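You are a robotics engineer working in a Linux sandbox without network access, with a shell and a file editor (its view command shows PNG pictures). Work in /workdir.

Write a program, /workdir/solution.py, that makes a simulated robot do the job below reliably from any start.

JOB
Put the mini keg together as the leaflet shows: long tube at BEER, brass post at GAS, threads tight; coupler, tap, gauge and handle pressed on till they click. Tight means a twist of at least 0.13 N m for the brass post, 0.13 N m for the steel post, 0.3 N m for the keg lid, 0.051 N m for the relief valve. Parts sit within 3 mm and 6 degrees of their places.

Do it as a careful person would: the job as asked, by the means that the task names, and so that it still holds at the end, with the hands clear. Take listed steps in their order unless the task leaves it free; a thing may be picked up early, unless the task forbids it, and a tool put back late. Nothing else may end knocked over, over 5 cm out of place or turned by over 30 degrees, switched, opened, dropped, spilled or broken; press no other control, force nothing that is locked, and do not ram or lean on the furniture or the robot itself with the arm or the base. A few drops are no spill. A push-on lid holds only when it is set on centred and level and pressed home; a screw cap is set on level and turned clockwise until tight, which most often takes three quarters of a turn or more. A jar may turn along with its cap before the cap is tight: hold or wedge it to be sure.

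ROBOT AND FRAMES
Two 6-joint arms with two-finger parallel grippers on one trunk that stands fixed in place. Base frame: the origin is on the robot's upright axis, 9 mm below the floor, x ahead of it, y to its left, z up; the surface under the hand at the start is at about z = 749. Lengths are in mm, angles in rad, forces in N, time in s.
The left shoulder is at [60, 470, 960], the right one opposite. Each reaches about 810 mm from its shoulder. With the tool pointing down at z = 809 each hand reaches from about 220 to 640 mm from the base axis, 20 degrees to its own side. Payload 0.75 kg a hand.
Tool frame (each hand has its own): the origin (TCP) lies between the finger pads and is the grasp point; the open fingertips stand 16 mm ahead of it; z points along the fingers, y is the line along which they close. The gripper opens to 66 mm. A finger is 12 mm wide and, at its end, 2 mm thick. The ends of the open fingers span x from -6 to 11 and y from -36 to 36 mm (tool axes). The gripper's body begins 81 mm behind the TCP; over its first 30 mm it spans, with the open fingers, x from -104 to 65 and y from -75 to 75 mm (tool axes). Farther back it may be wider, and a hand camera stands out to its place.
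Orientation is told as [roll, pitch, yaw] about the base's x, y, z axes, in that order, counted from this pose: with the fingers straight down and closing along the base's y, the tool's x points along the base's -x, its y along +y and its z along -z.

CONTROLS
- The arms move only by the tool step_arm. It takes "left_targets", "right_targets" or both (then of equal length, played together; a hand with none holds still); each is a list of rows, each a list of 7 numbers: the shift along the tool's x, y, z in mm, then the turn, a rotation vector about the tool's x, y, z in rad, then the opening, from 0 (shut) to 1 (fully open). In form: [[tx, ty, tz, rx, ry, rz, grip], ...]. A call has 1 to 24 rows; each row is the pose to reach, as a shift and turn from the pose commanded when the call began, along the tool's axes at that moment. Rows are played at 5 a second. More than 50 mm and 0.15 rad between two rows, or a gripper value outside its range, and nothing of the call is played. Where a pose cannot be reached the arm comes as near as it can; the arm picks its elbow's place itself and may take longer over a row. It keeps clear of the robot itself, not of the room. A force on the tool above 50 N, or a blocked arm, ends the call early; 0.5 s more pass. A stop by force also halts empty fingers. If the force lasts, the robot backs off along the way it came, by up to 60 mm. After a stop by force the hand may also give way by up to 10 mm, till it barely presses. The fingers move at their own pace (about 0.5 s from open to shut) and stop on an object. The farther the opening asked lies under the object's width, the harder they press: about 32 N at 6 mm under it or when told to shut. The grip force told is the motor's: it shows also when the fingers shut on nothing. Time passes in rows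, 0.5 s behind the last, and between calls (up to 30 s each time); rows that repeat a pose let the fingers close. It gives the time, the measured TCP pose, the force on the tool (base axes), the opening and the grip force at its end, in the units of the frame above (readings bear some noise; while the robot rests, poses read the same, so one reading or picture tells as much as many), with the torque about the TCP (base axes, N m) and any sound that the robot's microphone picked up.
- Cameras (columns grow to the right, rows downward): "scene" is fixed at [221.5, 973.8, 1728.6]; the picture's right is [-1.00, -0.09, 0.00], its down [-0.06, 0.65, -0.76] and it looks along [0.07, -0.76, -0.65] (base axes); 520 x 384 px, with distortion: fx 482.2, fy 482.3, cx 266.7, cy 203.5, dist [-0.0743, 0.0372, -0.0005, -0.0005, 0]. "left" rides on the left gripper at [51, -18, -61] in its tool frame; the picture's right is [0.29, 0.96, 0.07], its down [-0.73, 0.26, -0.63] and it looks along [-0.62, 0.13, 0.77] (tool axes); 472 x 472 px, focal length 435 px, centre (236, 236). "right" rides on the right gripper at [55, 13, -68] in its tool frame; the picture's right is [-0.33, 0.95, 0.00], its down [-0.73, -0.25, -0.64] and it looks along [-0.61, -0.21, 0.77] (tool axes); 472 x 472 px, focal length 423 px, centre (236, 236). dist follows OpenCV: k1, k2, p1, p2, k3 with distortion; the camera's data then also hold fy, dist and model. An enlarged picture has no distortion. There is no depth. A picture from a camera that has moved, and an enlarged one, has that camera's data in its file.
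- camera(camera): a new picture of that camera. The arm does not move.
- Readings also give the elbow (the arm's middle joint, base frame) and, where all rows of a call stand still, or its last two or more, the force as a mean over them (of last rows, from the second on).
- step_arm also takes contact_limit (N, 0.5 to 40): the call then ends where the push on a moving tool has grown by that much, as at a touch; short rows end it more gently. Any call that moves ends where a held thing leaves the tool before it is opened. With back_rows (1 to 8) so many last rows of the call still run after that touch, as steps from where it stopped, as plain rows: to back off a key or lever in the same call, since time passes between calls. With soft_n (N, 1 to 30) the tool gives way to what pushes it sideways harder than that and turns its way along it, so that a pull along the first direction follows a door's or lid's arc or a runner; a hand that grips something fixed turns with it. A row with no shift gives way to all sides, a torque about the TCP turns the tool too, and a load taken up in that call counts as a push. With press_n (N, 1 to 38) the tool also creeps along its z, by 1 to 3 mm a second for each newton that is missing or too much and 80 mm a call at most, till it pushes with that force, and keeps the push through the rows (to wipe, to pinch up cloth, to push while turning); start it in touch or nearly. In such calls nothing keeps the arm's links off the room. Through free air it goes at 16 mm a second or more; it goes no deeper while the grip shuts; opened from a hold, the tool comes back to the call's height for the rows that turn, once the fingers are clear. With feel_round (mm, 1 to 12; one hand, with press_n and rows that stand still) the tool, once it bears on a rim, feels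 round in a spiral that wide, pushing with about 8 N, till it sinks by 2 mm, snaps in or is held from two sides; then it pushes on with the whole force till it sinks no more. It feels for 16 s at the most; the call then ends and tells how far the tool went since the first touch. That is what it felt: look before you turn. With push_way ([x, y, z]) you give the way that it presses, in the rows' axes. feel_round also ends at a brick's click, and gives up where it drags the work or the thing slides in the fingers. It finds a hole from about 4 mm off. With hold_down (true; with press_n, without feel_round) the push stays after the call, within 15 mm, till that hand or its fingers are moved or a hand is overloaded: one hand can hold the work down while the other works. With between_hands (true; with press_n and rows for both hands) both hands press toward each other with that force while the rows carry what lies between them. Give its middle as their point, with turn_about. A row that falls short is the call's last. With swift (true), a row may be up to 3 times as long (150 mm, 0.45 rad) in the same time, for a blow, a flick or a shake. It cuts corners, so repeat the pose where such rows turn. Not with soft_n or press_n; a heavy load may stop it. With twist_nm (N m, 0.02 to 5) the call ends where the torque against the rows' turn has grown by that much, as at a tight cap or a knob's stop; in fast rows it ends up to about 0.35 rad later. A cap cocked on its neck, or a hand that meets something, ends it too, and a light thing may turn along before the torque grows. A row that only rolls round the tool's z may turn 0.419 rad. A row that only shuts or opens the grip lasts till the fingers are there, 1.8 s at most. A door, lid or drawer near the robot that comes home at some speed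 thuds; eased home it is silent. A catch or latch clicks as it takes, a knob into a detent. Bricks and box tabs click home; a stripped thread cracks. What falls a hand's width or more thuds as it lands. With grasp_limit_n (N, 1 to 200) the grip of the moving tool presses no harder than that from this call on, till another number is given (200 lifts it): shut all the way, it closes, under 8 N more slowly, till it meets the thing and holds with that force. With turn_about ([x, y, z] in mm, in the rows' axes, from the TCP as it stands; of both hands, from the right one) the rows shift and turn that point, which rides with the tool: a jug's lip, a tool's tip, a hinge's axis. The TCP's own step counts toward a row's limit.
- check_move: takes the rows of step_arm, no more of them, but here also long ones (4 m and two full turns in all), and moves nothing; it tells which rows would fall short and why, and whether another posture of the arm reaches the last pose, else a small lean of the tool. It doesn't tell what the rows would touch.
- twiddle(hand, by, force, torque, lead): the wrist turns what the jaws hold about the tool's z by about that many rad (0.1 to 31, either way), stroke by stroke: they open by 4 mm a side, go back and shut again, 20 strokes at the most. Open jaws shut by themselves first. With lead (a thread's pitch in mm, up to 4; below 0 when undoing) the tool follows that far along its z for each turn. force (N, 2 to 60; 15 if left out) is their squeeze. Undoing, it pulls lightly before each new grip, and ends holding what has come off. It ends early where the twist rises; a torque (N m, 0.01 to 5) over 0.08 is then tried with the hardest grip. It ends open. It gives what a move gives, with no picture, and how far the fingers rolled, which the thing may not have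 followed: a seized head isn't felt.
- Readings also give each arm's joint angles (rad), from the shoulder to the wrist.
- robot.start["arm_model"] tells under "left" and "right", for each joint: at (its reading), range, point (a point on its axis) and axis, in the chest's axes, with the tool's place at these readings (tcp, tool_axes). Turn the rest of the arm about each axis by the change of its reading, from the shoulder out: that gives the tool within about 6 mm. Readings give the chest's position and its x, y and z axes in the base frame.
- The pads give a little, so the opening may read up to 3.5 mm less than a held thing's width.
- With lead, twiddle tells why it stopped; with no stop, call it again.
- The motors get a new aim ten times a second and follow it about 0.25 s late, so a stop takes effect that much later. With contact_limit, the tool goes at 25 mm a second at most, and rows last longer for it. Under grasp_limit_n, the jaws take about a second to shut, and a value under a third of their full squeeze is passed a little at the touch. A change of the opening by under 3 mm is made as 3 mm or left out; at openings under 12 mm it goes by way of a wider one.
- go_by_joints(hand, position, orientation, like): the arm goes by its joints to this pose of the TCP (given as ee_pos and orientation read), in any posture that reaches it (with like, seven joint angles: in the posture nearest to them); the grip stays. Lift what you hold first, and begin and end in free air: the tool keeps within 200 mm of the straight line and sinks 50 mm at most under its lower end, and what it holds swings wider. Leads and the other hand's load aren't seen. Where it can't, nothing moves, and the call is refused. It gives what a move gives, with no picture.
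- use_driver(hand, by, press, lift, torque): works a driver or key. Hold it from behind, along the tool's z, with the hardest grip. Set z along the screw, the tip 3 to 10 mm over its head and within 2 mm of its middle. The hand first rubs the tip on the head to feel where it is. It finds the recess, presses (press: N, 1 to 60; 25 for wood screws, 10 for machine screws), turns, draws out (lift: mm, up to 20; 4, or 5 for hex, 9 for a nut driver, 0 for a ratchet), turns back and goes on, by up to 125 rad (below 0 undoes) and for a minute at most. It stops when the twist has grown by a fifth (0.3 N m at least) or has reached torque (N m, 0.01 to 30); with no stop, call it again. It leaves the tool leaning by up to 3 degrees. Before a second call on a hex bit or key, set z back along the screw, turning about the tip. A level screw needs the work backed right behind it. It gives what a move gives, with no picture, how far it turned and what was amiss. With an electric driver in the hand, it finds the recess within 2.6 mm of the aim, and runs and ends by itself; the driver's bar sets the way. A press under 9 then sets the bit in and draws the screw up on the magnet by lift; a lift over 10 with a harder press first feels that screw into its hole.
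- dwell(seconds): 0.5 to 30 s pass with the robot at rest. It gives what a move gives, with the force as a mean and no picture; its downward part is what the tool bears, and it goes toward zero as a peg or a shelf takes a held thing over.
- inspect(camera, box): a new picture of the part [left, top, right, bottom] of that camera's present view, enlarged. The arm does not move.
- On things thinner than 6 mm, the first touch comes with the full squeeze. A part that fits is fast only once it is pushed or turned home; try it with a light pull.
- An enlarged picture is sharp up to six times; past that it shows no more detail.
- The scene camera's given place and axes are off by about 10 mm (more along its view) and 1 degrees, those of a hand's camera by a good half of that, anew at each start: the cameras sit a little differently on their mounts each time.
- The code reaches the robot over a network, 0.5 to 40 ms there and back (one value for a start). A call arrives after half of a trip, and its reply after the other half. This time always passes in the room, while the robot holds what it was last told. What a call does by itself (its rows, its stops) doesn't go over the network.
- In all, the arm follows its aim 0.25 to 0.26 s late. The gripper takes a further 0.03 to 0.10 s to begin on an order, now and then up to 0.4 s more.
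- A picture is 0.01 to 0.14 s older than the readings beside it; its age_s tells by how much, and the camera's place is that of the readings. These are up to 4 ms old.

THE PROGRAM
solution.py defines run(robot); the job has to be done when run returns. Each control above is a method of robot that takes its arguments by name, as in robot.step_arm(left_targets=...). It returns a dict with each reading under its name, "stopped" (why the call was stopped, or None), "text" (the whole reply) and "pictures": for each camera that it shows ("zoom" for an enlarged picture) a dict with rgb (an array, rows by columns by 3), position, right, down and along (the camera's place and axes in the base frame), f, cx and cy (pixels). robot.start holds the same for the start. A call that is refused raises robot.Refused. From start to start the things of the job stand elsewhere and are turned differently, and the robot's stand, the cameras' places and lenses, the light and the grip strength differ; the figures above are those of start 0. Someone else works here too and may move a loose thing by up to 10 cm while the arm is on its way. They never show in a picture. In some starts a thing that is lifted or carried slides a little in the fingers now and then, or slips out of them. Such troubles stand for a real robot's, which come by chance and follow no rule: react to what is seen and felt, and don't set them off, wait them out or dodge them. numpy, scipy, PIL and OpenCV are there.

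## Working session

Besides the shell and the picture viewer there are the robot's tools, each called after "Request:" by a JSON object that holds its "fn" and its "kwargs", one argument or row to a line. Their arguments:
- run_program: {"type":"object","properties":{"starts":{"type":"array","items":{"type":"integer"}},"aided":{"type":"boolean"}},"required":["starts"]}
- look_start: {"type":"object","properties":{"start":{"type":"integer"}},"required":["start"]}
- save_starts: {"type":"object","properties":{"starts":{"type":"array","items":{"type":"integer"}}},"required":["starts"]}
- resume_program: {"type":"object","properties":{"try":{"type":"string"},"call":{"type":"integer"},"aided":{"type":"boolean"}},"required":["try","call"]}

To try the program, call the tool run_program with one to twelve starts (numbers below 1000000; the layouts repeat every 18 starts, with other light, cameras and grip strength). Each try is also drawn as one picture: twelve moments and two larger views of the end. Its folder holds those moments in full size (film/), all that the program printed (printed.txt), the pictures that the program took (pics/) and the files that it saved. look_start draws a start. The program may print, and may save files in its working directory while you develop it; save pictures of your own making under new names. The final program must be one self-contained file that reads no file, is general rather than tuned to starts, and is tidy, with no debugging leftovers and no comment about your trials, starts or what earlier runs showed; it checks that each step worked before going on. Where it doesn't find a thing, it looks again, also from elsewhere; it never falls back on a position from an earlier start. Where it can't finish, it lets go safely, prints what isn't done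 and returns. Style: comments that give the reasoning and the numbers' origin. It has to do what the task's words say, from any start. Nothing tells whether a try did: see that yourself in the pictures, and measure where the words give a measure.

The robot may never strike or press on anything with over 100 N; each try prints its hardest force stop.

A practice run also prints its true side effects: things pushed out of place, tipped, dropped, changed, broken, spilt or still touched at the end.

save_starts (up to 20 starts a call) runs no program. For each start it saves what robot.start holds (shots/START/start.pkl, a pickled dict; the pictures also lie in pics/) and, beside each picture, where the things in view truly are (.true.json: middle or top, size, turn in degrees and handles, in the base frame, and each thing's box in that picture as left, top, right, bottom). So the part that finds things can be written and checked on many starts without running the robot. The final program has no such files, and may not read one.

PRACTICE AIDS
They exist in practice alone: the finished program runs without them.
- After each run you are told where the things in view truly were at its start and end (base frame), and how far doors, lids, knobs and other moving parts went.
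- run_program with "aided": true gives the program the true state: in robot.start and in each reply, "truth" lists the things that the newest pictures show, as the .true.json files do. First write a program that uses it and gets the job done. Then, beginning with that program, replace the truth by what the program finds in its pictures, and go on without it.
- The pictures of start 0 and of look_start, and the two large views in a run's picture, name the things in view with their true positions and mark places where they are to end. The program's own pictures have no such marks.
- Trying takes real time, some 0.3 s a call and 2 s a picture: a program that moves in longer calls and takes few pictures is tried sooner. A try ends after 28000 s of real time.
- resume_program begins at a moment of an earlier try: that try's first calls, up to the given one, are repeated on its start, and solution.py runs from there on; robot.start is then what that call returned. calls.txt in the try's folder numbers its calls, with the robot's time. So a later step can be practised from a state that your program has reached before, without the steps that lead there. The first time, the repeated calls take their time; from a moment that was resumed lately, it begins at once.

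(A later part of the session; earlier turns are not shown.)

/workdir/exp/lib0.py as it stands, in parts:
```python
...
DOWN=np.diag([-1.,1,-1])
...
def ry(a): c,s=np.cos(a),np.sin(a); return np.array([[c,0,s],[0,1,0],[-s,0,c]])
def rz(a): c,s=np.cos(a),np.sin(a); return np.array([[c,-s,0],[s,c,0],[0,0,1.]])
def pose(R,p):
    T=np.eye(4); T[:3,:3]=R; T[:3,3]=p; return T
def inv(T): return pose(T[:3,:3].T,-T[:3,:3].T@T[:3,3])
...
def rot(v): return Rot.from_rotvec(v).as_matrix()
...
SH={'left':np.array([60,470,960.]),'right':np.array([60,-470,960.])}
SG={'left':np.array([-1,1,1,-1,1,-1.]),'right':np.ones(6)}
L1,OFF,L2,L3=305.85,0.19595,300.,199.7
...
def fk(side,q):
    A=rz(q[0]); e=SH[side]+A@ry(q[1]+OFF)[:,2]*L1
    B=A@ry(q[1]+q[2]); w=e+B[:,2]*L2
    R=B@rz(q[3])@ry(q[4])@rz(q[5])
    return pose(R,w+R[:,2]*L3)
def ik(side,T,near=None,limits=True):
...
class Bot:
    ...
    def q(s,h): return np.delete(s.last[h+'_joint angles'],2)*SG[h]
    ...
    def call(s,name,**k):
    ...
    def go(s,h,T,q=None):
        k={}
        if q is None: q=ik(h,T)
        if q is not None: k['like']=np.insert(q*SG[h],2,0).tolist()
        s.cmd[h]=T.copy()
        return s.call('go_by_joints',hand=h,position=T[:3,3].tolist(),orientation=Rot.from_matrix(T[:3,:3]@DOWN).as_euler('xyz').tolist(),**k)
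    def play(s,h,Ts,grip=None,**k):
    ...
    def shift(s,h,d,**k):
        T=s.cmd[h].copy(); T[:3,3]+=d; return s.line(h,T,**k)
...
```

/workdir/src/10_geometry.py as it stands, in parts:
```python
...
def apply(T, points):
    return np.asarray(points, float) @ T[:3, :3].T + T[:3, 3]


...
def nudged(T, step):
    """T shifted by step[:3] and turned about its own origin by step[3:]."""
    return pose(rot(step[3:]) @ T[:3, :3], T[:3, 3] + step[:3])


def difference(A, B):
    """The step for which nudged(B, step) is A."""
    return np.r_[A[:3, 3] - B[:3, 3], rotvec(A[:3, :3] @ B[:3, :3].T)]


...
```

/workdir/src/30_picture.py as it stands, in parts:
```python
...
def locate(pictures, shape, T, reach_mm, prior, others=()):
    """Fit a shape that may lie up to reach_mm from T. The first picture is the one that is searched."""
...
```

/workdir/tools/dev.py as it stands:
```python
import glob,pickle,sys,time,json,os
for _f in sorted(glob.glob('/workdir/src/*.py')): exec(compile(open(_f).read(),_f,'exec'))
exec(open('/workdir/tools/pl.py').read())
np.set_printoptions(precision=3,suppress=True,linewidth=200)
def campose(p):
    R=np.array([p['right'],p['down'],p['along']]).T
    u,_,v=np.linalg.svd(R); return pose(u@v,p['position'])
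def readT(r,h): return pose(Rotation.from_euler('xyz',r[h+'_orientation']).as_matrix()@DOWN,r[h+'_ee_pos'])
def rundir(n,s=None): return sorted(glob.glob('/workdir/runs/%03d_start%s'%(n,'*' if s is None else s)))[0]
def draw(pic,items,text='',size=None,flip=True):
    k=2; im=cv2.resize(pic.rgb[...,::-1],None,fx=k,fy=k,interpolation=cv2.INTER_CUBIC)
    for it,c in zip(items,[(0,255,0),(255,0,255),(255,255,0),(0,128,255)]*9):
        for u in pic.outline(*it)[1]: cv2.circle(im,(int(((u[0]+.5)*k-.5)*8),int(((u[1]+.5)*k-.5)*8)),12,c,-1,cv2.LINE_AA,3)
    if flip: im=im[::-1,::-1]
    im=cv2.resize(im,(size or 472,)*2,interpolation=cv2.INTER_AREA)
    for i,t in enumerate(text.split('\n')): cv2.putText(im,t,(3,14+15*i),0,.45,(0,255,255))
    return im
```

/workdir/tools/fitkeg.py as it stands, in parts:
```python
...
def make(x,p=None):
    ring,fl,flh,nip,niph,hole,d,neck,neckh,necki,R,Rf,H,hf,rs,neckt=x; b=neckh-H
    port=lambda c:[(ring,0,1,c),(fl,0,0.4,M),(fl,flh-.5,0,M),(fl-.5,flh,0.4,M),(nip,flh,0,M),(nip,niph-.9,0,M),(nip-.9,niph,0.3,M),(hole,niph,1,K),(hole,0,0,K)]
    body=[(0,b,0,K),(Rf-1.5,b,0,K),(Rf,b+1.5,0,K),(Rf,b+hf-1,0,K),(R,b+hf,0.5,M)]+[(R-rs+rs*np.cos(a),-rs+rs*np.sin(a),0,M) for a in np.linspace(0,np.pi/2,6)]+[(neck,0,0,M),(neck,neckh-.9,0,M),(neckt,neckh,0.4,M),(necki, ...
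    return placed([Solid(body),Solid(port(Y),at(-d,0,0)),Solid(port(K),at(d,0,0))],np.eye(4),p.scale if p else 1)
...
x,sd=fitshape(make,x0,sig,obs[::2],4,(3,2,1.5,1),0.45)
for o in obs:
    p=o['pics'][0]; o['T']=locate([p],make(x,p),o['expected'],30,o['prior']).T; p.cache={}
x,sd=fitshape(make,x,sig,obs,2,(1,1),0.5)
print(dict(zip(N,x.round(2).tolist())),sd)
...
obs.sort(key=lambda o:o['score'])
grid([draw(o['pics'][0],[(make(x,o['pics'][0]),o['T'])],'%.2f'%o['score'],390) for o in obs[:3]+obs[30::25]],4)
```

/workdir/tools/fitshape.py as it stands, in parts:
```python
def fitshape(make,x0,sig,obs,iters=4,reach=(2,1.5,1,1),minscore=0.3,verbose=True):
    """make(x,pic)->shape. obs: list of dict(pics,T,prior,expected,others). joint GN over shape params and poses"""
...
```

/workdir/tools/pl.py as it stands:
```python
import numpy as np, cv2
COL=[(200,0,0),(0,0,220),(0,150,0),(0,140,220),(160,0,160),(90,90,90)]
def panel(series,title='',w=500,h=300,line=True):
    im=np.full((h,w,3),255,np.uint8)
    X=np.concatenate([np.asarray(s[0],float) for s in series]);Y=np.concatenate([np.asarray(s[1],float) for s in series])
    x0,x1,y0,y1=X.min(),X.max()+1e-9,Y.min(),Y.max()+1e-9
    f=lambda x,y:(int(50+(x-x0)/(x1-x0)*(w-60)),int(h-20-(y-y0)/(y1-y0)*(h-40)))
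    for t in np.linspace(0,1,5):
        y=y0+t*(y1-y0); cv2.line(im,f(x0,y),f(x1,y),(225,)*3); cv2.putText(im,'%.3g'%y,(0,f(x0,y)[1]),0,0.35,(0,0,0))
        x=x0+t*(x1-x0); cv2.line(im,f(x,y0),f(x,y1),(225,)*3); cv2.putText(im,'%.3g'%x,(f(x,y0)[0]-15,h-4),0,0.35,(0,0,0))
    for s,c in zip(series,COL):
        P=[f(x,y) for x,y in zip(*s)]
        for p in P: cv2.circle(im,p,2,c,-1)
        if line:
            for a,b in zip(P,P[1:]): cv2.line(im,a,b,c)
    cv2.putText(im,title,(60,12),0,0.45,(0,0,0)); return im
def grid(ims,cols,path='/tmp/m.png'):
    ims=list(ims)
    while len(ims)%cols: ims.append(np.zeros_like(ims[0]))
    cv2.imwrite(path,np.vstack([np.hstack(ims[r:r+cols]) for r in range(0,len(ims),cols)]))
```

View /tmp/m.png

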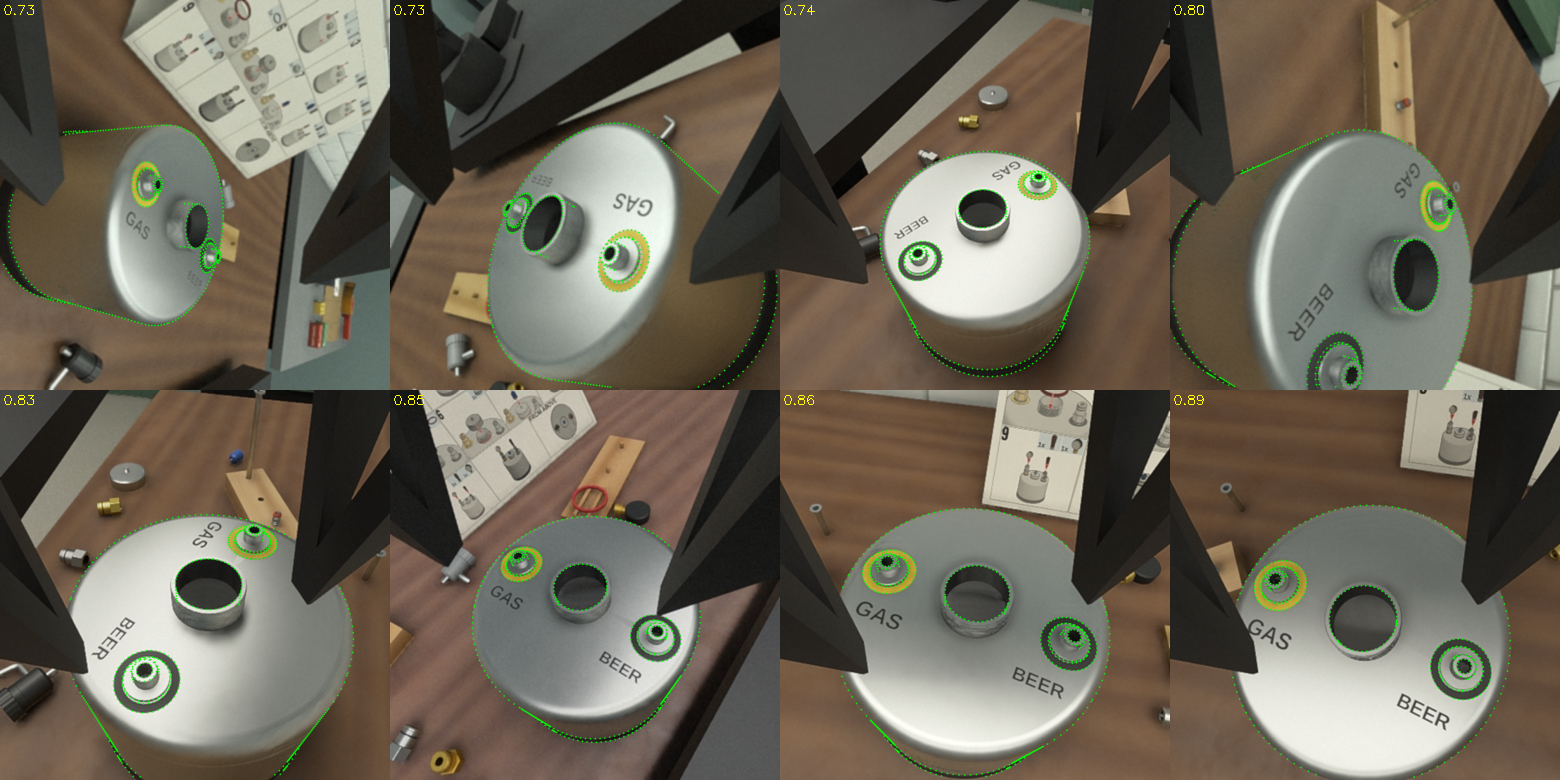

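```bash
cd /workdir; sed -i 's|^x0=np.array.*|x0=np.array([17.5,12.86,2.2,6.96,11.3,4.2,62.64,22.8,16.8,19.6,90.04,91.65,160.5,21,9.8,21.9]); sig=np.ones(len(x0))*2; sig[[11,12]]=0.03; sig[[7,15]]=0.02|; s|^x,sd=fitshape(make,x0,sig,obs\[::2\].*|x=x0; extra=[]\nfor n,h,az,el,z in pickle.load(open(rundir(8)+"/views.pkl","rb")):\n    if n in("port","neck"):\n        p=Picture(z,campose(z)); p.scale=1; T=pose(rz(np.radians(-115)),[440,-117,893]); o=dict(pics=[p],expected=T,prior=spread(20,.07)); o["T"]=locate([p],make(x0,p),T,15,o["prior"]).T; extra.append(o)|; s|^x,sd=fitshape(make,x,sig,obs,2,(1,1),0.5)|s2=sig.copy(); s2[[7,15]]=1; s2[[6,10,11,12,13]]=0; x,sd=fitshape(make,x,s2,extra,5,(3,2,1.5,1),0.2); print(x,sd); s2=sig*0; s2[[6,10,11,12,13,14]]=sig[[6,10,11,12,13,14]]\nx,sd=fitshape(make,x,s2,obs,2,(1,1),0.5)|; s|for o in obs\[:3\]+obs\[30::25\]\],4|for o in extra],3|; s|,390) for|,480) for|' tools/fitkeg.py; python3 - <<'E'
s=open('/workdir/tools/fitkeg.py').read()
s=s.replace("for o in obs:\n    p=o['pics'][0]; o['T']=locate([p],make(x,p),o['expected'],30,o['prior']).T; p.cache={}\n","")
open('/workdir/tools/fitkeg.py','w').write(s)
E
python3 tools/fitkeg.py
cat > tools/fitarm.py <<'E'
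exec(open('/workdir/exp/lib0.py').read()); ik0,fk0=ik,fk
exec(open('/workdir/tools/dev.py').read())
from scipy.optimize import least_squares
obs=pickle.load(open('/workdir/exp/kegobs.pkl','rb'))
def chain(h,q,e=np.zeros(12)):
    A=rot([e[0],e[1],0])@rz(q[0]); s=SH[h]; el=s+A@ry(q[1]+OFF)[:,2]*(L1+e[2])
    B=A@ry(q[1]+q[2]); w=el+B[:,2]*(L2+e[3]); C=B@rz(q[3]); R=C@ry(q[4])@rz(q[5]); t=w+R[:,2]*L3
    return pose(R,t),np.array([s,s,el,w,w,w]),np.array([EZ,A[:,1],A[:,1],B[:,2],C[:,1],R[:,2]])
def grav(h,q):
    T,P,A=chain(h,q); ms=[(0.8,P[1]+(P[2]-P[1])*.68,1),(1.2,P[2]+(P[3]-P[2])*.55,2),(0.9,apply(T,[-10,0,-110]),5)]
    return np.array([sum(np.cross(c-P[j],[0,0,-9.81e-3*m])@A[j] for m,c,k in ms if k>=j) for j in range(6)])
ims=[]
for s in(0,7):
  for h in SH:
    O=[o for o in obs if o['s']==s and o['h']==h]
    Q=np.array([ik0(h,o['tool'],np.delete(o['r'][h+'_joint angles'],2)*SG[h],False) for o in O]); G=np.array([grav(h,q) for q in Q])
    Mv=np.sign(np.diff(Q,axis=0,prepend=Q[:1]))
    Z=[inv(o['tool'])@o['T'] for o in O]; K=O[0]['expected']
    def res(x):
        return np.array([difference(chain(h,q+x[:6]+x[6:12]*g+x[12:18]*m+x[34:40]*np.tanh(g/0.05)+x[40:46]*(q-Q.mean(0)),x[30:34])[0]@nudged(np.eye(4),x[18:24])@z,nudged(K,x[24:30])) for q,g,m,z in zip(Q,G,Mv,Z)])
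    print('==',s,h,'raw',res(np.zeros(46)).mean(0),res(np.zeros(46)).std(0))
    for name,sg in (('offs',[.05]*6+[0]*6+[0]*6+[0]*6+[.3,.3,.3,0,0,.005]+[0]*4+[0]*12),('+flex',[.05]*6+[.05]*6+[0]*6+[0]*6+[.3,.3,.3,0,0,.005]+[0]*4+[0]*12),('+play',[.05]*6+[.05]*6+[.005]*6+[0]*6+[.3,.3,.3,0,0,.005]+[0]*4+[.01]*6+[0]*6),('all',[.05]*6+[.05]*6+[.005]*6+[2]*3+[.02]*3+[5,5,5,0,0,.005]+[.02,.02,3,3]+[.01]*6+[.02]*6)):
        sg=np.array(sg); f=least_squares(lambda y:np.r_[(res(y*sg)/[.5,.5,.5,.003,.003,.003]).ravel(),y],np.zeros(46),loss='soft_l1'); x=f.x*sg
        print(name,res(x).std(0)*[1,1,1,1e3,1e3,1e3])
        if name in('+play','all'): print('  off',(x[:6]*1e3).round(1),'flex',(x[6:12]*1e3).round(1),'play',(x[12:18]*1e3).round(1),'gplay',(x[34:40]*1e3).round(1))
    print('  tool',x[18:24],'keg',x[24:27],'link',x[30:34],'gain',x[40:46])
E
python3 tools/fitarm.py
```

```text
it 0 score [0.644 0.779 0.82 ]
it 1 score [0.678 0.819 0.872]
it 2 score [0.678 0.819 0.872]
it 3 score [0.675 0.819 0.873]
it 4 score [0.672 0.819 0.873]
[ 17.566  12.828   2.204   6.85   11.184   4.235  62.64   22.694  16.872  19.718  90.04   91.65  160.5    21.      9.92   21.934] [0.017 0.021 0.04  0.024 0.038 0.025 0.    0.024 0.04  0.019 0.    0.    0.    0.    0.184 0.028]
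it 0 score [0.718 0.782 0.837]
it 1 score [0.729 0.789 0.838]
{'ring': 17.57, 'fl': 12.83, 'flh': 2.2, 'nip': 6.85, 'niph': 11.18, 'hole': 4.24, 'd': 62.87, 'neck': 22.69, 'neckh': 16.87, 'necki': 19.72, 'R': 90.26, 'Rf': 91.86, 'H': 160.47, 'hf': 21.97, 'rs': 9.45, 'neckt': 21.93} [0.    0.    0.    0.    0.    0.    0.015 0.    0.    0.    0.02  0.024 0.03  0.123 0.049 0.   ]
== 0 left raw [ 3.923 -7.249  3.854  0.008 -0.05   0.014] [ 7.569  7.823 11.7    0.03   0.016  0.022]
offs [0.395 0.604 0.413 3.357 2.963 1.607]
+flex [0.382 0.58  0.402 3.102 2.763 1.747]
+play [0.355 0.537 0.367 3.037 2.705 1.65 ]
  off [ 31.4  -3.8  -9.8 -75.1  28.3  49.9] flex [  0.    0.1   2.2  -2.3   3.2 -16.7] play [-0.3  0.1 -0.  -0.7 -0.8 -0. ] gplay [ 0.  -0.1 -0.4  0.4 -0.9  0.4]
all [0.203 0.201 0.148 1.155 1.262 0.851]
  off [ 27.8   3.7   3.1 -76.9  29.4  45.2] flex [-0.   0.5 -1.4 -1.3 -2.6 -5.1] play [-0.   0.   0.  -0.1  0.2  0.2] gplay [-0.   0.1  0.1  0.1  0.3 -0. ]
  tool [ 0.085 -0.082 -0.927 -0.004 -0.003  0.006] keg [-2.274 -1.958  1.169] link [-0.006 -0.007 -1.072 -0.039] gain [-0.003 -0.003 -0.001  0.    -0.001 -0.   ]
== 0 right raw [-1.798  0.887  0.758  0.011  0.006 -0.01 ] [1.395 1.806 1.977 0.007 0.005 0.004]
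offs [0.553 0.571 0.395 4.967 4.372 1.802]
+flex [0.549 0.543 0.368 4.811 3.994 1.566]
+play [0.48  0.515 0.341 4.652 3.857 1.622]
  off [  5.5   3.9  -4.3 -14.8   4.6   4.5] flex [  0.   -0.1   0.2   6.3  11.6 -16.4] play [-1.   0.   0.1 -0.5 -0.2 -0.2] gplay [ 0.   0.2 -0.2 -1.6 -0.8  1.1]
all [0.233 0.193 0.26  2.1   1.512 0.881]
  off [  9.6   5.5   3.  -15.9   4.8   1.4] flex [-0.  -0.7 -0.4  2.8  4.4 -7.1] play [ 0.  -0.1  0.   0.1  0.  -0.1] gplay [ 0.   0.2  0.1 -0.2 -0.3  0.2]
  tool [-0.007  0.188  0.138  0.005 -0.003  0.   ] keg [-3.19   0.117  1.023] link [ 0.004  0.001 -0.367 -0.081] gain [-0.002  0.002 -0.003  0.    -0.001 -0.   ]
== 7 left raw [-0.215 -1.063  0.64   0.005 -0.015 -0.03 ] [1.654 2.102 1.648 0.006 0.007 0.003]
offs [0.737 0.693 0.325 3.843 2.885 1.48 ]
+flex [0.655 0.661 0.369 3.72  3.221 1.43 ]
+play [0.594 0.638 0.332 3.584 2.803 1.411]
  off [  6.4  -0.3  -2.9  -8.9   2.6 -27.8] flex [ 0.  -0.1  1.3 -0.4 10.4 -5.7] play [-0.3 -0.3 -0.2 -0.3  1.3 -0.2] gplay [-0.  -0.  -0.1 -2.  -2.5  0.9]
all [0.152 0.136 0.176 1.034 0.96  1.047]
  off [  9.9  -7.   12.1  -8.7   2.5 -18.8] flex [ 0.   0.8 -1.5  1.8 -0.5 -0.1] play [-0.  -0.1  0.1  0.  -0.1 -0.1] gplay [ 0.  -0.3  0.5 -0.1  0.1 -0.8]
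  tool [-0.221  0.11   0.286 -0.004 -0.003 -0.003] keg [0.68  2.018 0.784] link [-0.004 -0.     0.158 -0.432] gain [-0.002 -0.01  -0.003 -0.    -0.001  0.   ]
== 7 right raw [ 1.925 -6.737 -3.917 -0.051 -0.034  0.067] [5.345 4.7   4.392 0.02  0.015 0.016]
offs [0.671 0.511 0.5   2.016 1.997 1.104]
+flex [0.577 0.586 0.476 1.956 1.946 1.291]
+play [0.53  0.521 0.48  1.74  2.027 1.186]
  off [  2.2  -7.   -4.4  23.7 -28.8  84.4] flex [ 0.   0.   1.8 -0.8 -0.5 -5.9] play [-0.5  0.2 -0.4 -0.9 -0.  -0. ] gplay [-0.  -0.3 -0.2 -1.3 -0.3  0.1]
all [0.178 0.127 0.13  1.159 1.153 0.797]
  off [  0.8   1.5   4.4  20.6 -28.4  72.1] flex [  0.   -0.5  -0.8   1.   -1.6 -12.4] play [ 0.1  0.  -0.2 -0.  -0.2 -0.1] gplay [0.  0.1 0.2 0.  0.6 0.7]
  tool [-0.201 -0.136 -0.102  0.    -0.002  0.007] keg [1.056 2.579 0.884] link [ 0.006  0.006 -0.491 -0.647] gain [-0.002  0.    -0.001  0.001  0.    -0.   ]
```

View /tmp/m.png

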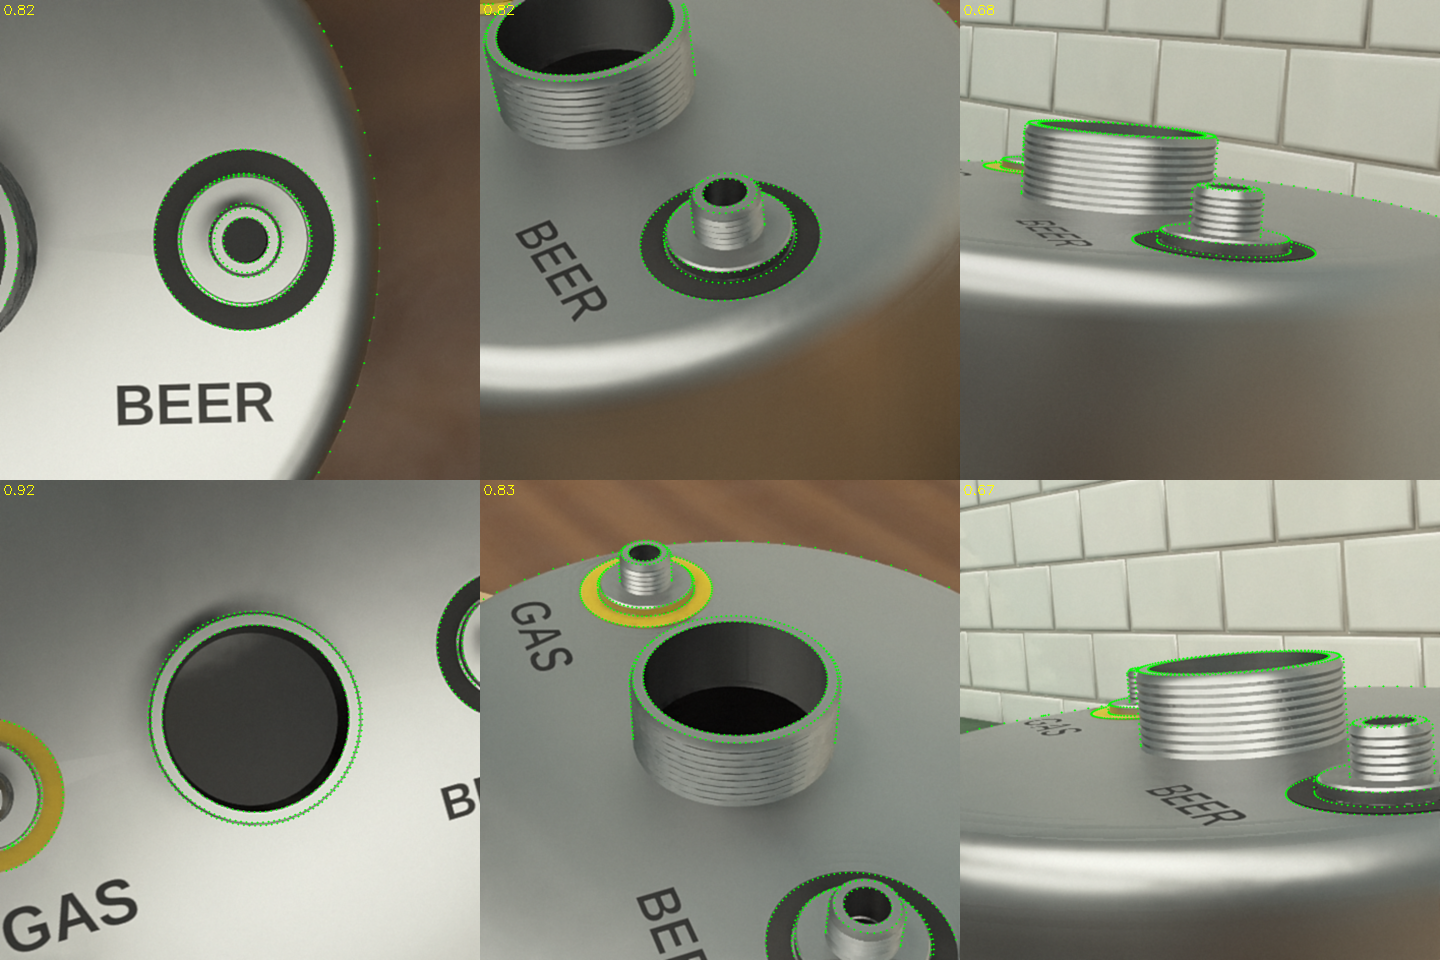

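```bash
cd /workdir
cat > exp/e5.py <<'E'
def main(b):
    rng=np.random.default_rng(0); h='right'
    band=np.array([3,19,12,4,6,6])*1e-3
    for T in (pose(rz(0.45)@DOWN,[450,-280,960]),pose(rz(1.2)@ry(-1.3)@rz(3.0)@DOWN,[480,-250,1000])):
        b.go(h,T); q0=ik(h,T); print(q0)
        for name,sg,extra,back,fwd in (('a',[1,1,1,1,1,1],0.015,2,[1]),('b',[-1,1,-1,-1,-1,-1],0.015,2,[1]),('c',[1,1,1,1,1,1],0.015,2,[.5,.7,.85,1,1]),('d',[1,-1,1,1,1,1],0.008,2,[1])):
            E=[];P=[]
            for i in range(8):
                q=q0+rng.uniform(-1,1,6)*0.006; d=np.array(sg)*(2*band+extra)
                b.play(h,[fk(h,q-d)]*back+[fk(h,q-d*(1-t)) for t in fwd])
                E.append((ik(h,b.T(h),q)-q)*1e3); P.append((b.T(h)-b.cmd[h])[:3,3])
            a=b.T(h); b.call('dwell',seconds=2)
            print(name,np.mean(E,0).round(1),np.std(E,0).round(1),np.std(P,0).round(2),'creep',(b.T(h)-a)[:3,3].round(1))
E
cat exp/lib0.py exp/e5.py > solution.py
```

```text
(no output)
```

Request:
{"fn": "run_program", "kwargs": {
  "starts": [0,7],
  "aided": true
}}

```text
start 0: the program ran to its end; ended at 109 s after 74 calls; force stops 0; side effects: none; picture: runs/009_start0/film.png
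truly, at the start (base frame, mm): mini keg middle [440.0, -117.0, 830.0], turned -115.0 degrees; short gas tube middle [617.0, 46.0, 772.0], turned -85.0 degrees; poppet middle [507.0, 101.0, 785.0], turned 74.0 degrees; long dip tube middle [471.0, 200.0, 825.0], turned -150.0 degrees; poppet middle [525.0, 52.0, 785.0], turned 25.0 degrees; lid seal middle [447.0, -370.0, 769.0], turned -97.0 degrees; brass post middle [279.0, 132.0, 760.0], turned -163.0 degrees; gas coupler middle [519.0, -444.0, 761.0], turned 103.0 degrees; steel post middle [264.0, 30.0, 760.0], turned 171.0 degrees; beer tap middle [270.0, -129.0, 759.0], turned 132.0 degrees; keg lid middle [285.0, 212.0, 761.0], turned 82.0 degrees; relief valve middle [448.0, 286.0, 758.0], turned -124.0 degrees; pressure gauge middle [558.0, -328.0, 758.0], turned 26.0 degrees; tap handle middle [384.0, -333.0, 759.0], turned 155.0 degrees; tube rack middle [499.0, 124.0, 764.0], turned -70.0 degrees; drying board middle [438.0, -436.0, 759.0], turned -97.0 degrees
truly, at the end (base frame, mm): mini keg middle [440.0, -117.0, 830.0], turned -115.0 degrees; short gas tube middle [617.0, 46.0, 772.0], turned -85.0 degrees; poppet middle [507.0, 101.0, 785.0], turned 74.0 degrees; long dip tube middle [471.0, 200.0, 825.0], turned -150.0 degrees; poppet middle [525.0, 52.0, 785.0], turned 25.0 degrees; brass post middle [279.0, 132.0, 760.0], turned -163.0 degrees; gas coupler middle [519.0, -444.0, 761.0], turned 103.0 degrees; steel post middle [264.0, 30.0, 760.0], turned 171.0 degrees; beer tap middle [270.0, -129.0, 759.0], turned 132.0 degrees; keg lid middle [285.0, 212.0, 761.0], turned 82.0 degrees; relief valve middle [448.0, 286.0, 758.0], turned -124.0 degrees; pressure gauge middle [558.0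, -328.0, 758.0], turned 26.0 degrees; mini keg leaflet middle [718.0, -380.0, 887.0], turned -102.0 degrees; tube rack middle [499.0, 124.0, 764.0], turned -70.0 degrees
[0.453 0.288 1.522 0.    1.332 0.003]
a [-1.9  0.3 -2.3 -4.  -4.4 -1.4] [3.8 3.9 7.5 0.9 6.4 4.9] [1.3  1.49 1.5 ] creep [-1.5 -0.2 -1.7]
b [ 6.9 -1.5 16.3  3.5  7.9  7.3] [2.5 2.1 3.9 1.7 3.2 3.5] [0.8  0.93 0.85] creep [1.3 0.1 0.2]
c [-3.5  2.3 -1.  -0.3 -3.9 -2.9] [2.1 3.3 4.5 1.1 2.4 3.9] [0.75 0.8  0.93] creep [-0.1  0.  -0.3]
d [-4.2 45.5 -4.8 -4.  -6.2 -3.7] [2.5 2.8 6.3 2.2 4.1 3.1] [1.02 0.87 1.18] creep [-0.3  0.   0.4]
[ 0.116  0.204  2.045 -1.484 -1.026 -2.065]
a [-3.7  1.4 -1.9 -6.6 -3.3 -7.5] [3.9 5.2 2.6 5.4 3.  6.6] [0.55 1.48 1.72] creep [-0.2  0.1 -1.4]
b [ 5.4  1.  17.4  5.8  8.9 -1.5] [1.6 2.9 3.1 3.4 2.6 4.8] [0.6  0.56 0.91] creep [ 0.6  0.1 -0.4]
c [-1.6  1.6 -2.2 -8.  -1.3 -1.8] [2.9 3.9 3.  3.2 4.  4.1] [0.73 0.92 0.89] creep [ 0.   0.  -0.2]
d [ -3.7  40.9  -5.  -10.4  -5.2  -1.6] [3.2 2.8 4.2 4.7 3.  4.5] [0.89 0.99 0.76] creep [-0.4  0.1  0.3]

start 7: the program ran to its end; ended at 112 s after 74 calls; force stops 0; side effects: none; picture: runs/009_start7/film.png
truly, at the start (base frame, mm): mini keg middle [319.0, 37.0, 825.0], turned -175.0 degrees; short gas tube middle [326.0, 323.0, 760.0], turned 88.0 degrees; poppet middle [557.0, 260.0, 775.0], turned 30.0 degrees; long dip tube middle [535.0, 376.0, 819.0], turned -54.0 degrees; poppet middle [568.0, 203.0, 775.0], turned -33.0 degrees; lid seal middle [486.0, -172.0, 757.0], turned -75.0 degrees; brass post middle [372.0, 235.0, 753.0], turned -105.0 degrees; gas coupler middle [567.0, 59.0, 749.0], turned 172.0 degrees; steel post middle [432.0, 257.0, 747.0], turned -74.0 degrees; beer tap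 middle [317.0, -358.0, 746.0], turned 79.0 degrees; keg lid middle [316.0, 408.0, 748.0], turned -104.0 degrees; relief valve middle [324.0, 239.0, 745.0], turned -104.0 degrees; pressure gauge middle [415.0, -196.0, 745.0], turned -71.0 degrees; tap handle middle [413.0, -127.0, 746.0], turned 151.0 degrees; tube rack middle [552.0, 287.0, 751.0], turned -79.0 degrees; drying board middle [505.0, -244.0, 746.0], turned -75.0 degrees
truly, at the end (base frame, mm): mini keg middle [319.0, 37.0, 825.0], turned -175.0 degrees; short gas tube middle [326.0, 323.0, 760.0], turned 88.0 degrees; poppet middle [557.0, 260.0, 775.0], turned 30.0 degrees; long dip tube middle [535.0, 376.0, 819.0], turned -54.0 degrees; poppet middle [568.0, 203.0, 775.0], turned -33.0 degrees; lid seal middle [486.0, -172.0, 757.0], turned -75.0 degrees; brass post middle [372.0, 235.0, 753.0], turned -105.0 degrees; gas coupler middle [567.0, 59.0, 749.0], turned 172.0 degrees; steel post middle [432.0, 257.0, 747.0], turned -74.0 degrees; beer tap middle [317.0, -358.0, 746.0], turned 79.0 degrees; keg lid middle [316.0, 408.0, 748.0], turned -104.0 degrees; relief valve middle [324.0, 239.0, 745.0], turned -104.0 degrees; pressure gauge middle [415.0, -196.0, 745.0], turned -71.0 degrees; tap handle middle [413.0, -127.0, 746.0], turned 151.0 degrees; drying board middle [505.0, -244.0, 746.0], turned -75.0 degrees; mini keg leaflet middle [714.0, -179.0, 859.0], turned -89.0 degrees
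[0.453 0.288 1.522 0.    1.332 0.003]
a [-2.7  1.4 -4.6 -4.  -3.7 -3.6] [1.3 1.6 1.9 1.4 1.7 2.3] [0.49 0.29 0.32] creep [-1.1  0.4 -2.4]
b [ 2.6 -0.1 18.3  2.5  4.   3.6] [1.3 2.  2.7 1.7 3.3 2.4] [0.44 0.23 0.22] creep [ 0.4 -0.2 -0.4]
c [-2.6  2.7 -2.8 -1.  -1.8 -2.2] [1.5 2.5 2.8 2.  2.3 2.9] [0.61 0.2  0.86] creep [ 0.   0.  -0.1]
d [-2.7 43.  -3.5 -3.4 -4.3 -4.5] [1.1 1.7 3.2 1.8 3.8 1.5] [0.35 0.36 0.51] creep [-0.5  0.1  0.2]
[ 0.116  0.204  2.045 -1.484 -1.026 -2.065]
a [-2.1 -2.3 -3.8 -7.8 -1.2 -2.6] [1.7 1.9 2.2 2.5 3.1 3.1] [0.5  0.49 0.35] creep [-0.2  0.1 -2.2]
b [ 3.1 -0.4 17.   0.4  6.9  3.1] [1.3 1.3 0.8 2.1 3.1 2.1] [0.32 0.37 0.19] creep [ 0.3 -0.1 -0.5]
c [-1.2  2.3 -2.9 -6.2 -0.6 -2.4] [0.6 1.4 1.2 2.2 1.5 1.6] [0.22 0.2  0.58] creep [ 0.   0.4 -0.7]
d [-2.5 39.  -2.9 -6.6 -2.5 -5.7] [1.  1.2 2.  3.4 2.7 4.5] [0.23 0.25 0.45] creep [-0.3  0.  -0.3]
```

```bash
cd /workdir; cat > /tmp/a.py <<'E'
exec(open('/workdir/exp/lib0.py').read()); exec(open('/workdir/tools/pl.py').read())
np.set_printoptions(precision=1,suppress=True,linewidth=200)
h='right'
def load(f):
    st,L=pickle.load(open(f,'rb')); C=[];Q=[];J=[];t=[]
    for n,k,r,cmd in L:
        if n in('step_arm',):
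            q=np.delete(r[h+'_joint angles'],2)*SG[h]
            T=pose(Rot.from_euler('xyz',r[h+'_orientation']).as_matrix()@DOWN,r[h+'_ee_pos'])
            C.append(ik(h,cmd[h],q));Q.append(ik(h,T,q));J.append(q);t.append(r['clock'])
    return np.array(C)*1e3,np.array(Q)*1e3,np.array(J)*1e3,np.array(t)
C,Q,J,t=load('runs/006_start0/log.pkl')
ims=[panel([(np.arange(len(Q)),np.clip(Q[:,j]-C[:,j]-np.median(Q[:,j]-C[:,j]),-14,14)),(np.arange(len(Q)),np.clip(J[:,j]-C[:,j]-np.median(Q[:,j]-C[:,j]),-14,14))],'staircase j%d read-cmd'%j,h=220) for j in range(6)]
C,Q,J,t=load('runs/009_start0/log.pkl')
ims+=[panel([(C[k*8:k*8+8,j],Q[k*8:k*8+8,j]-C[k*8:k*8+8,j]) for k in range(3)],'j%d err vs cmd'%j,h=220,line=False) for j in range(6)]
grid(ims,3); print((Q-C)[:16].T); print(np.diff(t)[:24])
E
python3 /tmp/a.py
```

```text
[[ -7.5  -2.6  -8.4  -0.3   0.    1.4  -0.5   2.5   4.8   8.3   7.3  12.1   5.9   5.6   3.2   7.6]
 [  2.9   0.6   1.4  -8.6  -2.7   1.8   4.1   2.9  -1.3  -4.3  -2.5   1.2  -2.4  -4.2   1.9  -0.7]
 [ -5.    4.1   3.2  11.3  -4.  -12.4 -11.   -4.2  21.3  20.1  19.9  13.2  17.4  14.8   8.9  15.2]
 [ -3.4  -5.2  -3.3  -4.8  -3.7  -4.7  -2.4  -4.8   5.3   1.8   6.4   3.4   2.4   3.4   4.4   1.1]
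 [ -2.5 -13.8 -13.1  -8.1  -0.1   6.    0.2  -4.2   5.1   8.1   5.5  10.4   4.1   9.5  14.4   5.8]
 [-10.7  -2.4  -7.8   0.8   2.1   2.4   0.4   4.1   5.6  11.5   3.4  13.7   8.9   6.7   4.3   4. ]]
[1.1 1.1 1.1 1.1 1.1 1.1 1.2 3.6 1.1 1.1 1.1 1.1 1.1 1.1 1.1 4.5 1.9 1.9 1.9 1.9 1.9 1.9 1.9 3.6]
```

View /tmp/m.png

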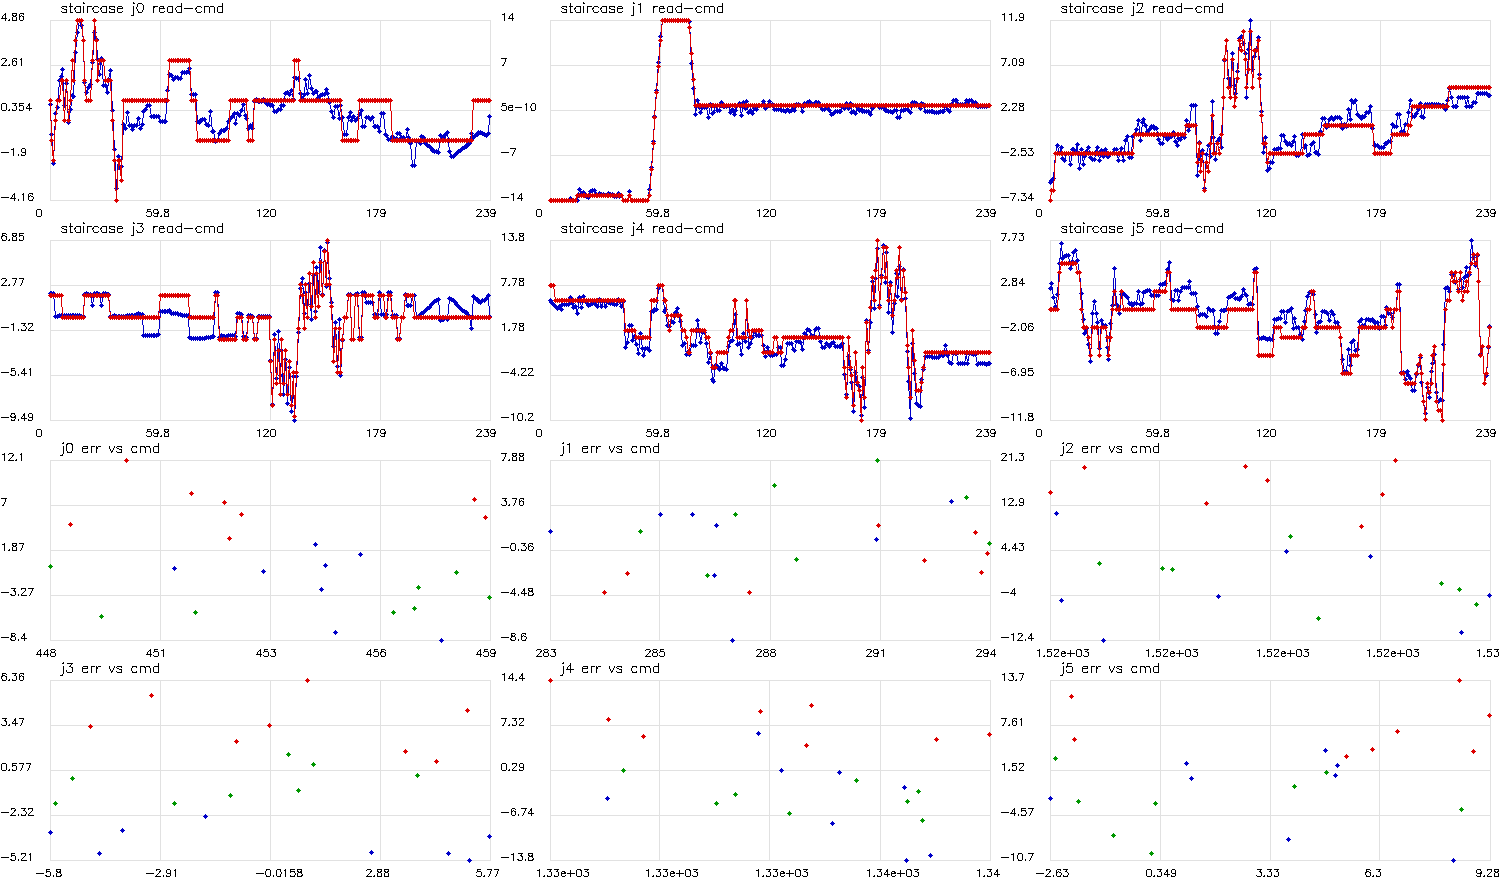

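```bash
cd /workdir; cat > exp/e6.py <<'E'
def main(b):
    h='right'
    T=pose(rz(0.45)@DOWN,[450,-280,960])
    b.go(h,T); q=ik(h,T)
    for i in range(20): b.play(h,[fk(h,q)])
    for j in range(5):
        q[j]+=[0,.03,.015,0,0][j]
        for i in range(40):
            q[j]+=0.001
            b.play(h,[fk(h,q)]*2)
    for k in range(4):
        b.play(h,[fk(h,q-0.05)]*2+[fk(h,q)])
        for i in range(9): b.play(h,[fk(h,q)])
E
cat exp/lib0.py exp/e6.py > solution.py
```

```text
(no output)
```

Request:
{"fn": "run_program", "kwargs": {
  "starts": [0],
  "aided": true
}}

```text
start 0: the program crashed; ended at 198 s after 222 calls; force stops 0; side effects: none; picture: runs/010_start0/film.png
truly, at the start (base frame, mm): mini keg middle [440.0, -117.0, 830.0], turned -115.0 degrees; short gas tube middle [617.0, 46.0, 772.0], turned -85.0 degrees; poppet middle [507.0, 101.0, 785.0], turned 74.0 degrees; long dip tube middle [471.0, 200.0, 825.0], turned -150.0 degrees; poppet middle [525.0, 52.0, 785.0], turned 25.0 degrees; lid seal middle [447.0, -370.0, 769.0], turned -97.0 degrees; brass post middle [279.0, 132.0, 760.0], turned -163.0 degrees; gas coupler middle [519.0, -444.0, 761.0], turned 103.0 degrees; steel post middle [264.0, 30.0, 760.0], turned 171.0 degrees; beer tap middle [270.0, -129.0, 759.0], turned 132.0 degrees; keg lid middle [285.0, 212.0, 761.0], turned 82.0 degrees; relief valve middle [448.0, 286.0, 758.0], turned -124.0 degrees; pressure gauge middle [558.0, -328.0, 758.0], turned 26.0 degrees; tap handle middle [384.0, -333.0, 759.0], turned 155.0 degrees; tube rack middle [499.0, 124.0, 764.0], turned -70.0 degrees; drying board middle [438.0, -436.0, 759.0], turned -97.0 degrees
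truly, at the end (base frame, mm): mini keg middle [440.0, -117.0, 830.0], turned -115.0 degrees; short gas tube middle [617.0, 46.0, 772.0], turned -85.0 degrees; poppet middle [507.0, 101.0, 785.0], turned 74.0 degrees; long dip tube middle [471.0, 200.0, 825.0], turned -150.0 degrees; poppet middle [525.0, 52.0, 785.0], turned 25.0 degrees; lid seal middle [447.0, -370.0, 769.0], turned -97.0 degrees; brass post middle [279.0, 132.0, 760.0], turned -163.0 degrees; gas coupler middle [519.0, -444.0, 761.0], turned 103.0 degrees; steel post middle [264.0, 30.0, 760.0], turned 171.0 degrees; beer tap middle [270.0, -129.0, 759.0], turned 132.0 degrees; keg lid middle [285.0, 212.0, 761.0], turned 82.0 degrees; relief valve middle [448.0, 286.0, 758.0], turned -124.0 degrees; pressure gauge middle [558.0, -328.0, 758.0], turned 26.0 degrees; tap handle middle [384.0, -333.0, 759.0], turned 155.0 degrees; drying board middle [438.0, -436.0, 759.0], turned -97.0 degrees; tube rack middle [499.0, 124.0, 764.0], turned -70.0 degrees
Traceback (most recent call last):
  File "solution.py", line 93, in run
    try: main(b)
         ~~~~^^^
  File "solution.py", line 106, in main
    b.play(h,[fk(h,q-0.05)]*2+[fk(h,q)])
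    ~~~~~~^^^^^^^^^^^^^^^^^^^^^^^^^^^^^^
  File "solution.py", line 70, in play
    r=s.call('step_arm',**{h+'_targets':rows},**k)
  File "solution.py", line 49, in call
    r=getattr(s.r,name)(**k)
Refused: row 1 steps farther than a row can; nothing moved
```

```bash
cd /workdir; sed -i '/^C,Q,J,t=load/,$d' /tmp/a.py; cat >> /tmp/a.py <<'E'
C,Q,J,t=load('runs/010_start0/log.pkl')
ims=[panel([(np.arange(len(Q)),Q[:,j]-C[:,j]),(np.arange(len(Q)),J[:,j]-C[:,j])],'j%d read-cmd'%j,h=260,w=780) for j in range(6)]
grid(ims,2)
E
python3 /tmp/a.py
```

```text
(no output)
```

View /tmp/m.png

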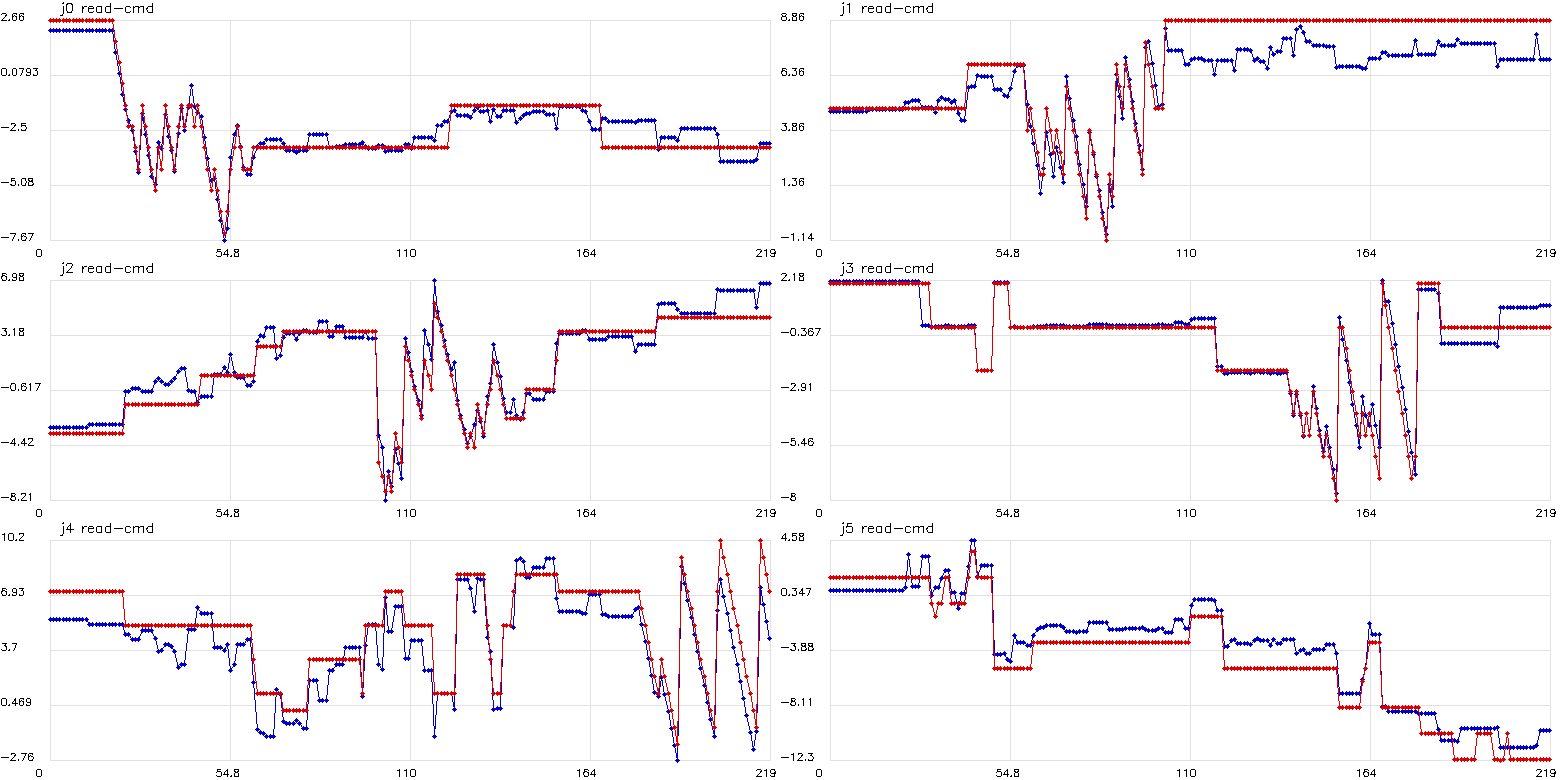

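Request:
{"fn": "save_starts", "kwargs": {
  "starts": [18,19,20,36,1006,20009]
}}

```text
shots/18: start.pkl, pics/000_scene.true.json, pics/000_right.true.json, pics/000_left.true.json
shots/19: start.pkl, pics/000_scene.true.json, pics/000_right.true.json, pics/000_left.true.json
shots/20: start.pkl, pics/000_scene.true.json, pics/000_right.true.json, pics/000_left.true.json
shots/36: start.pkl, pics/000_scene.true.json, pics/000_right.true.json, pics/000_left.true.json
shots/1006: start.pkl, pics/000_scene.true.json, pics/000_right.true.json, pics/000_left.true.json
shots/20009: start.pkl, pics/000_scene.true.json, pics/000_right.true.json, pics/000_left.true.json
```

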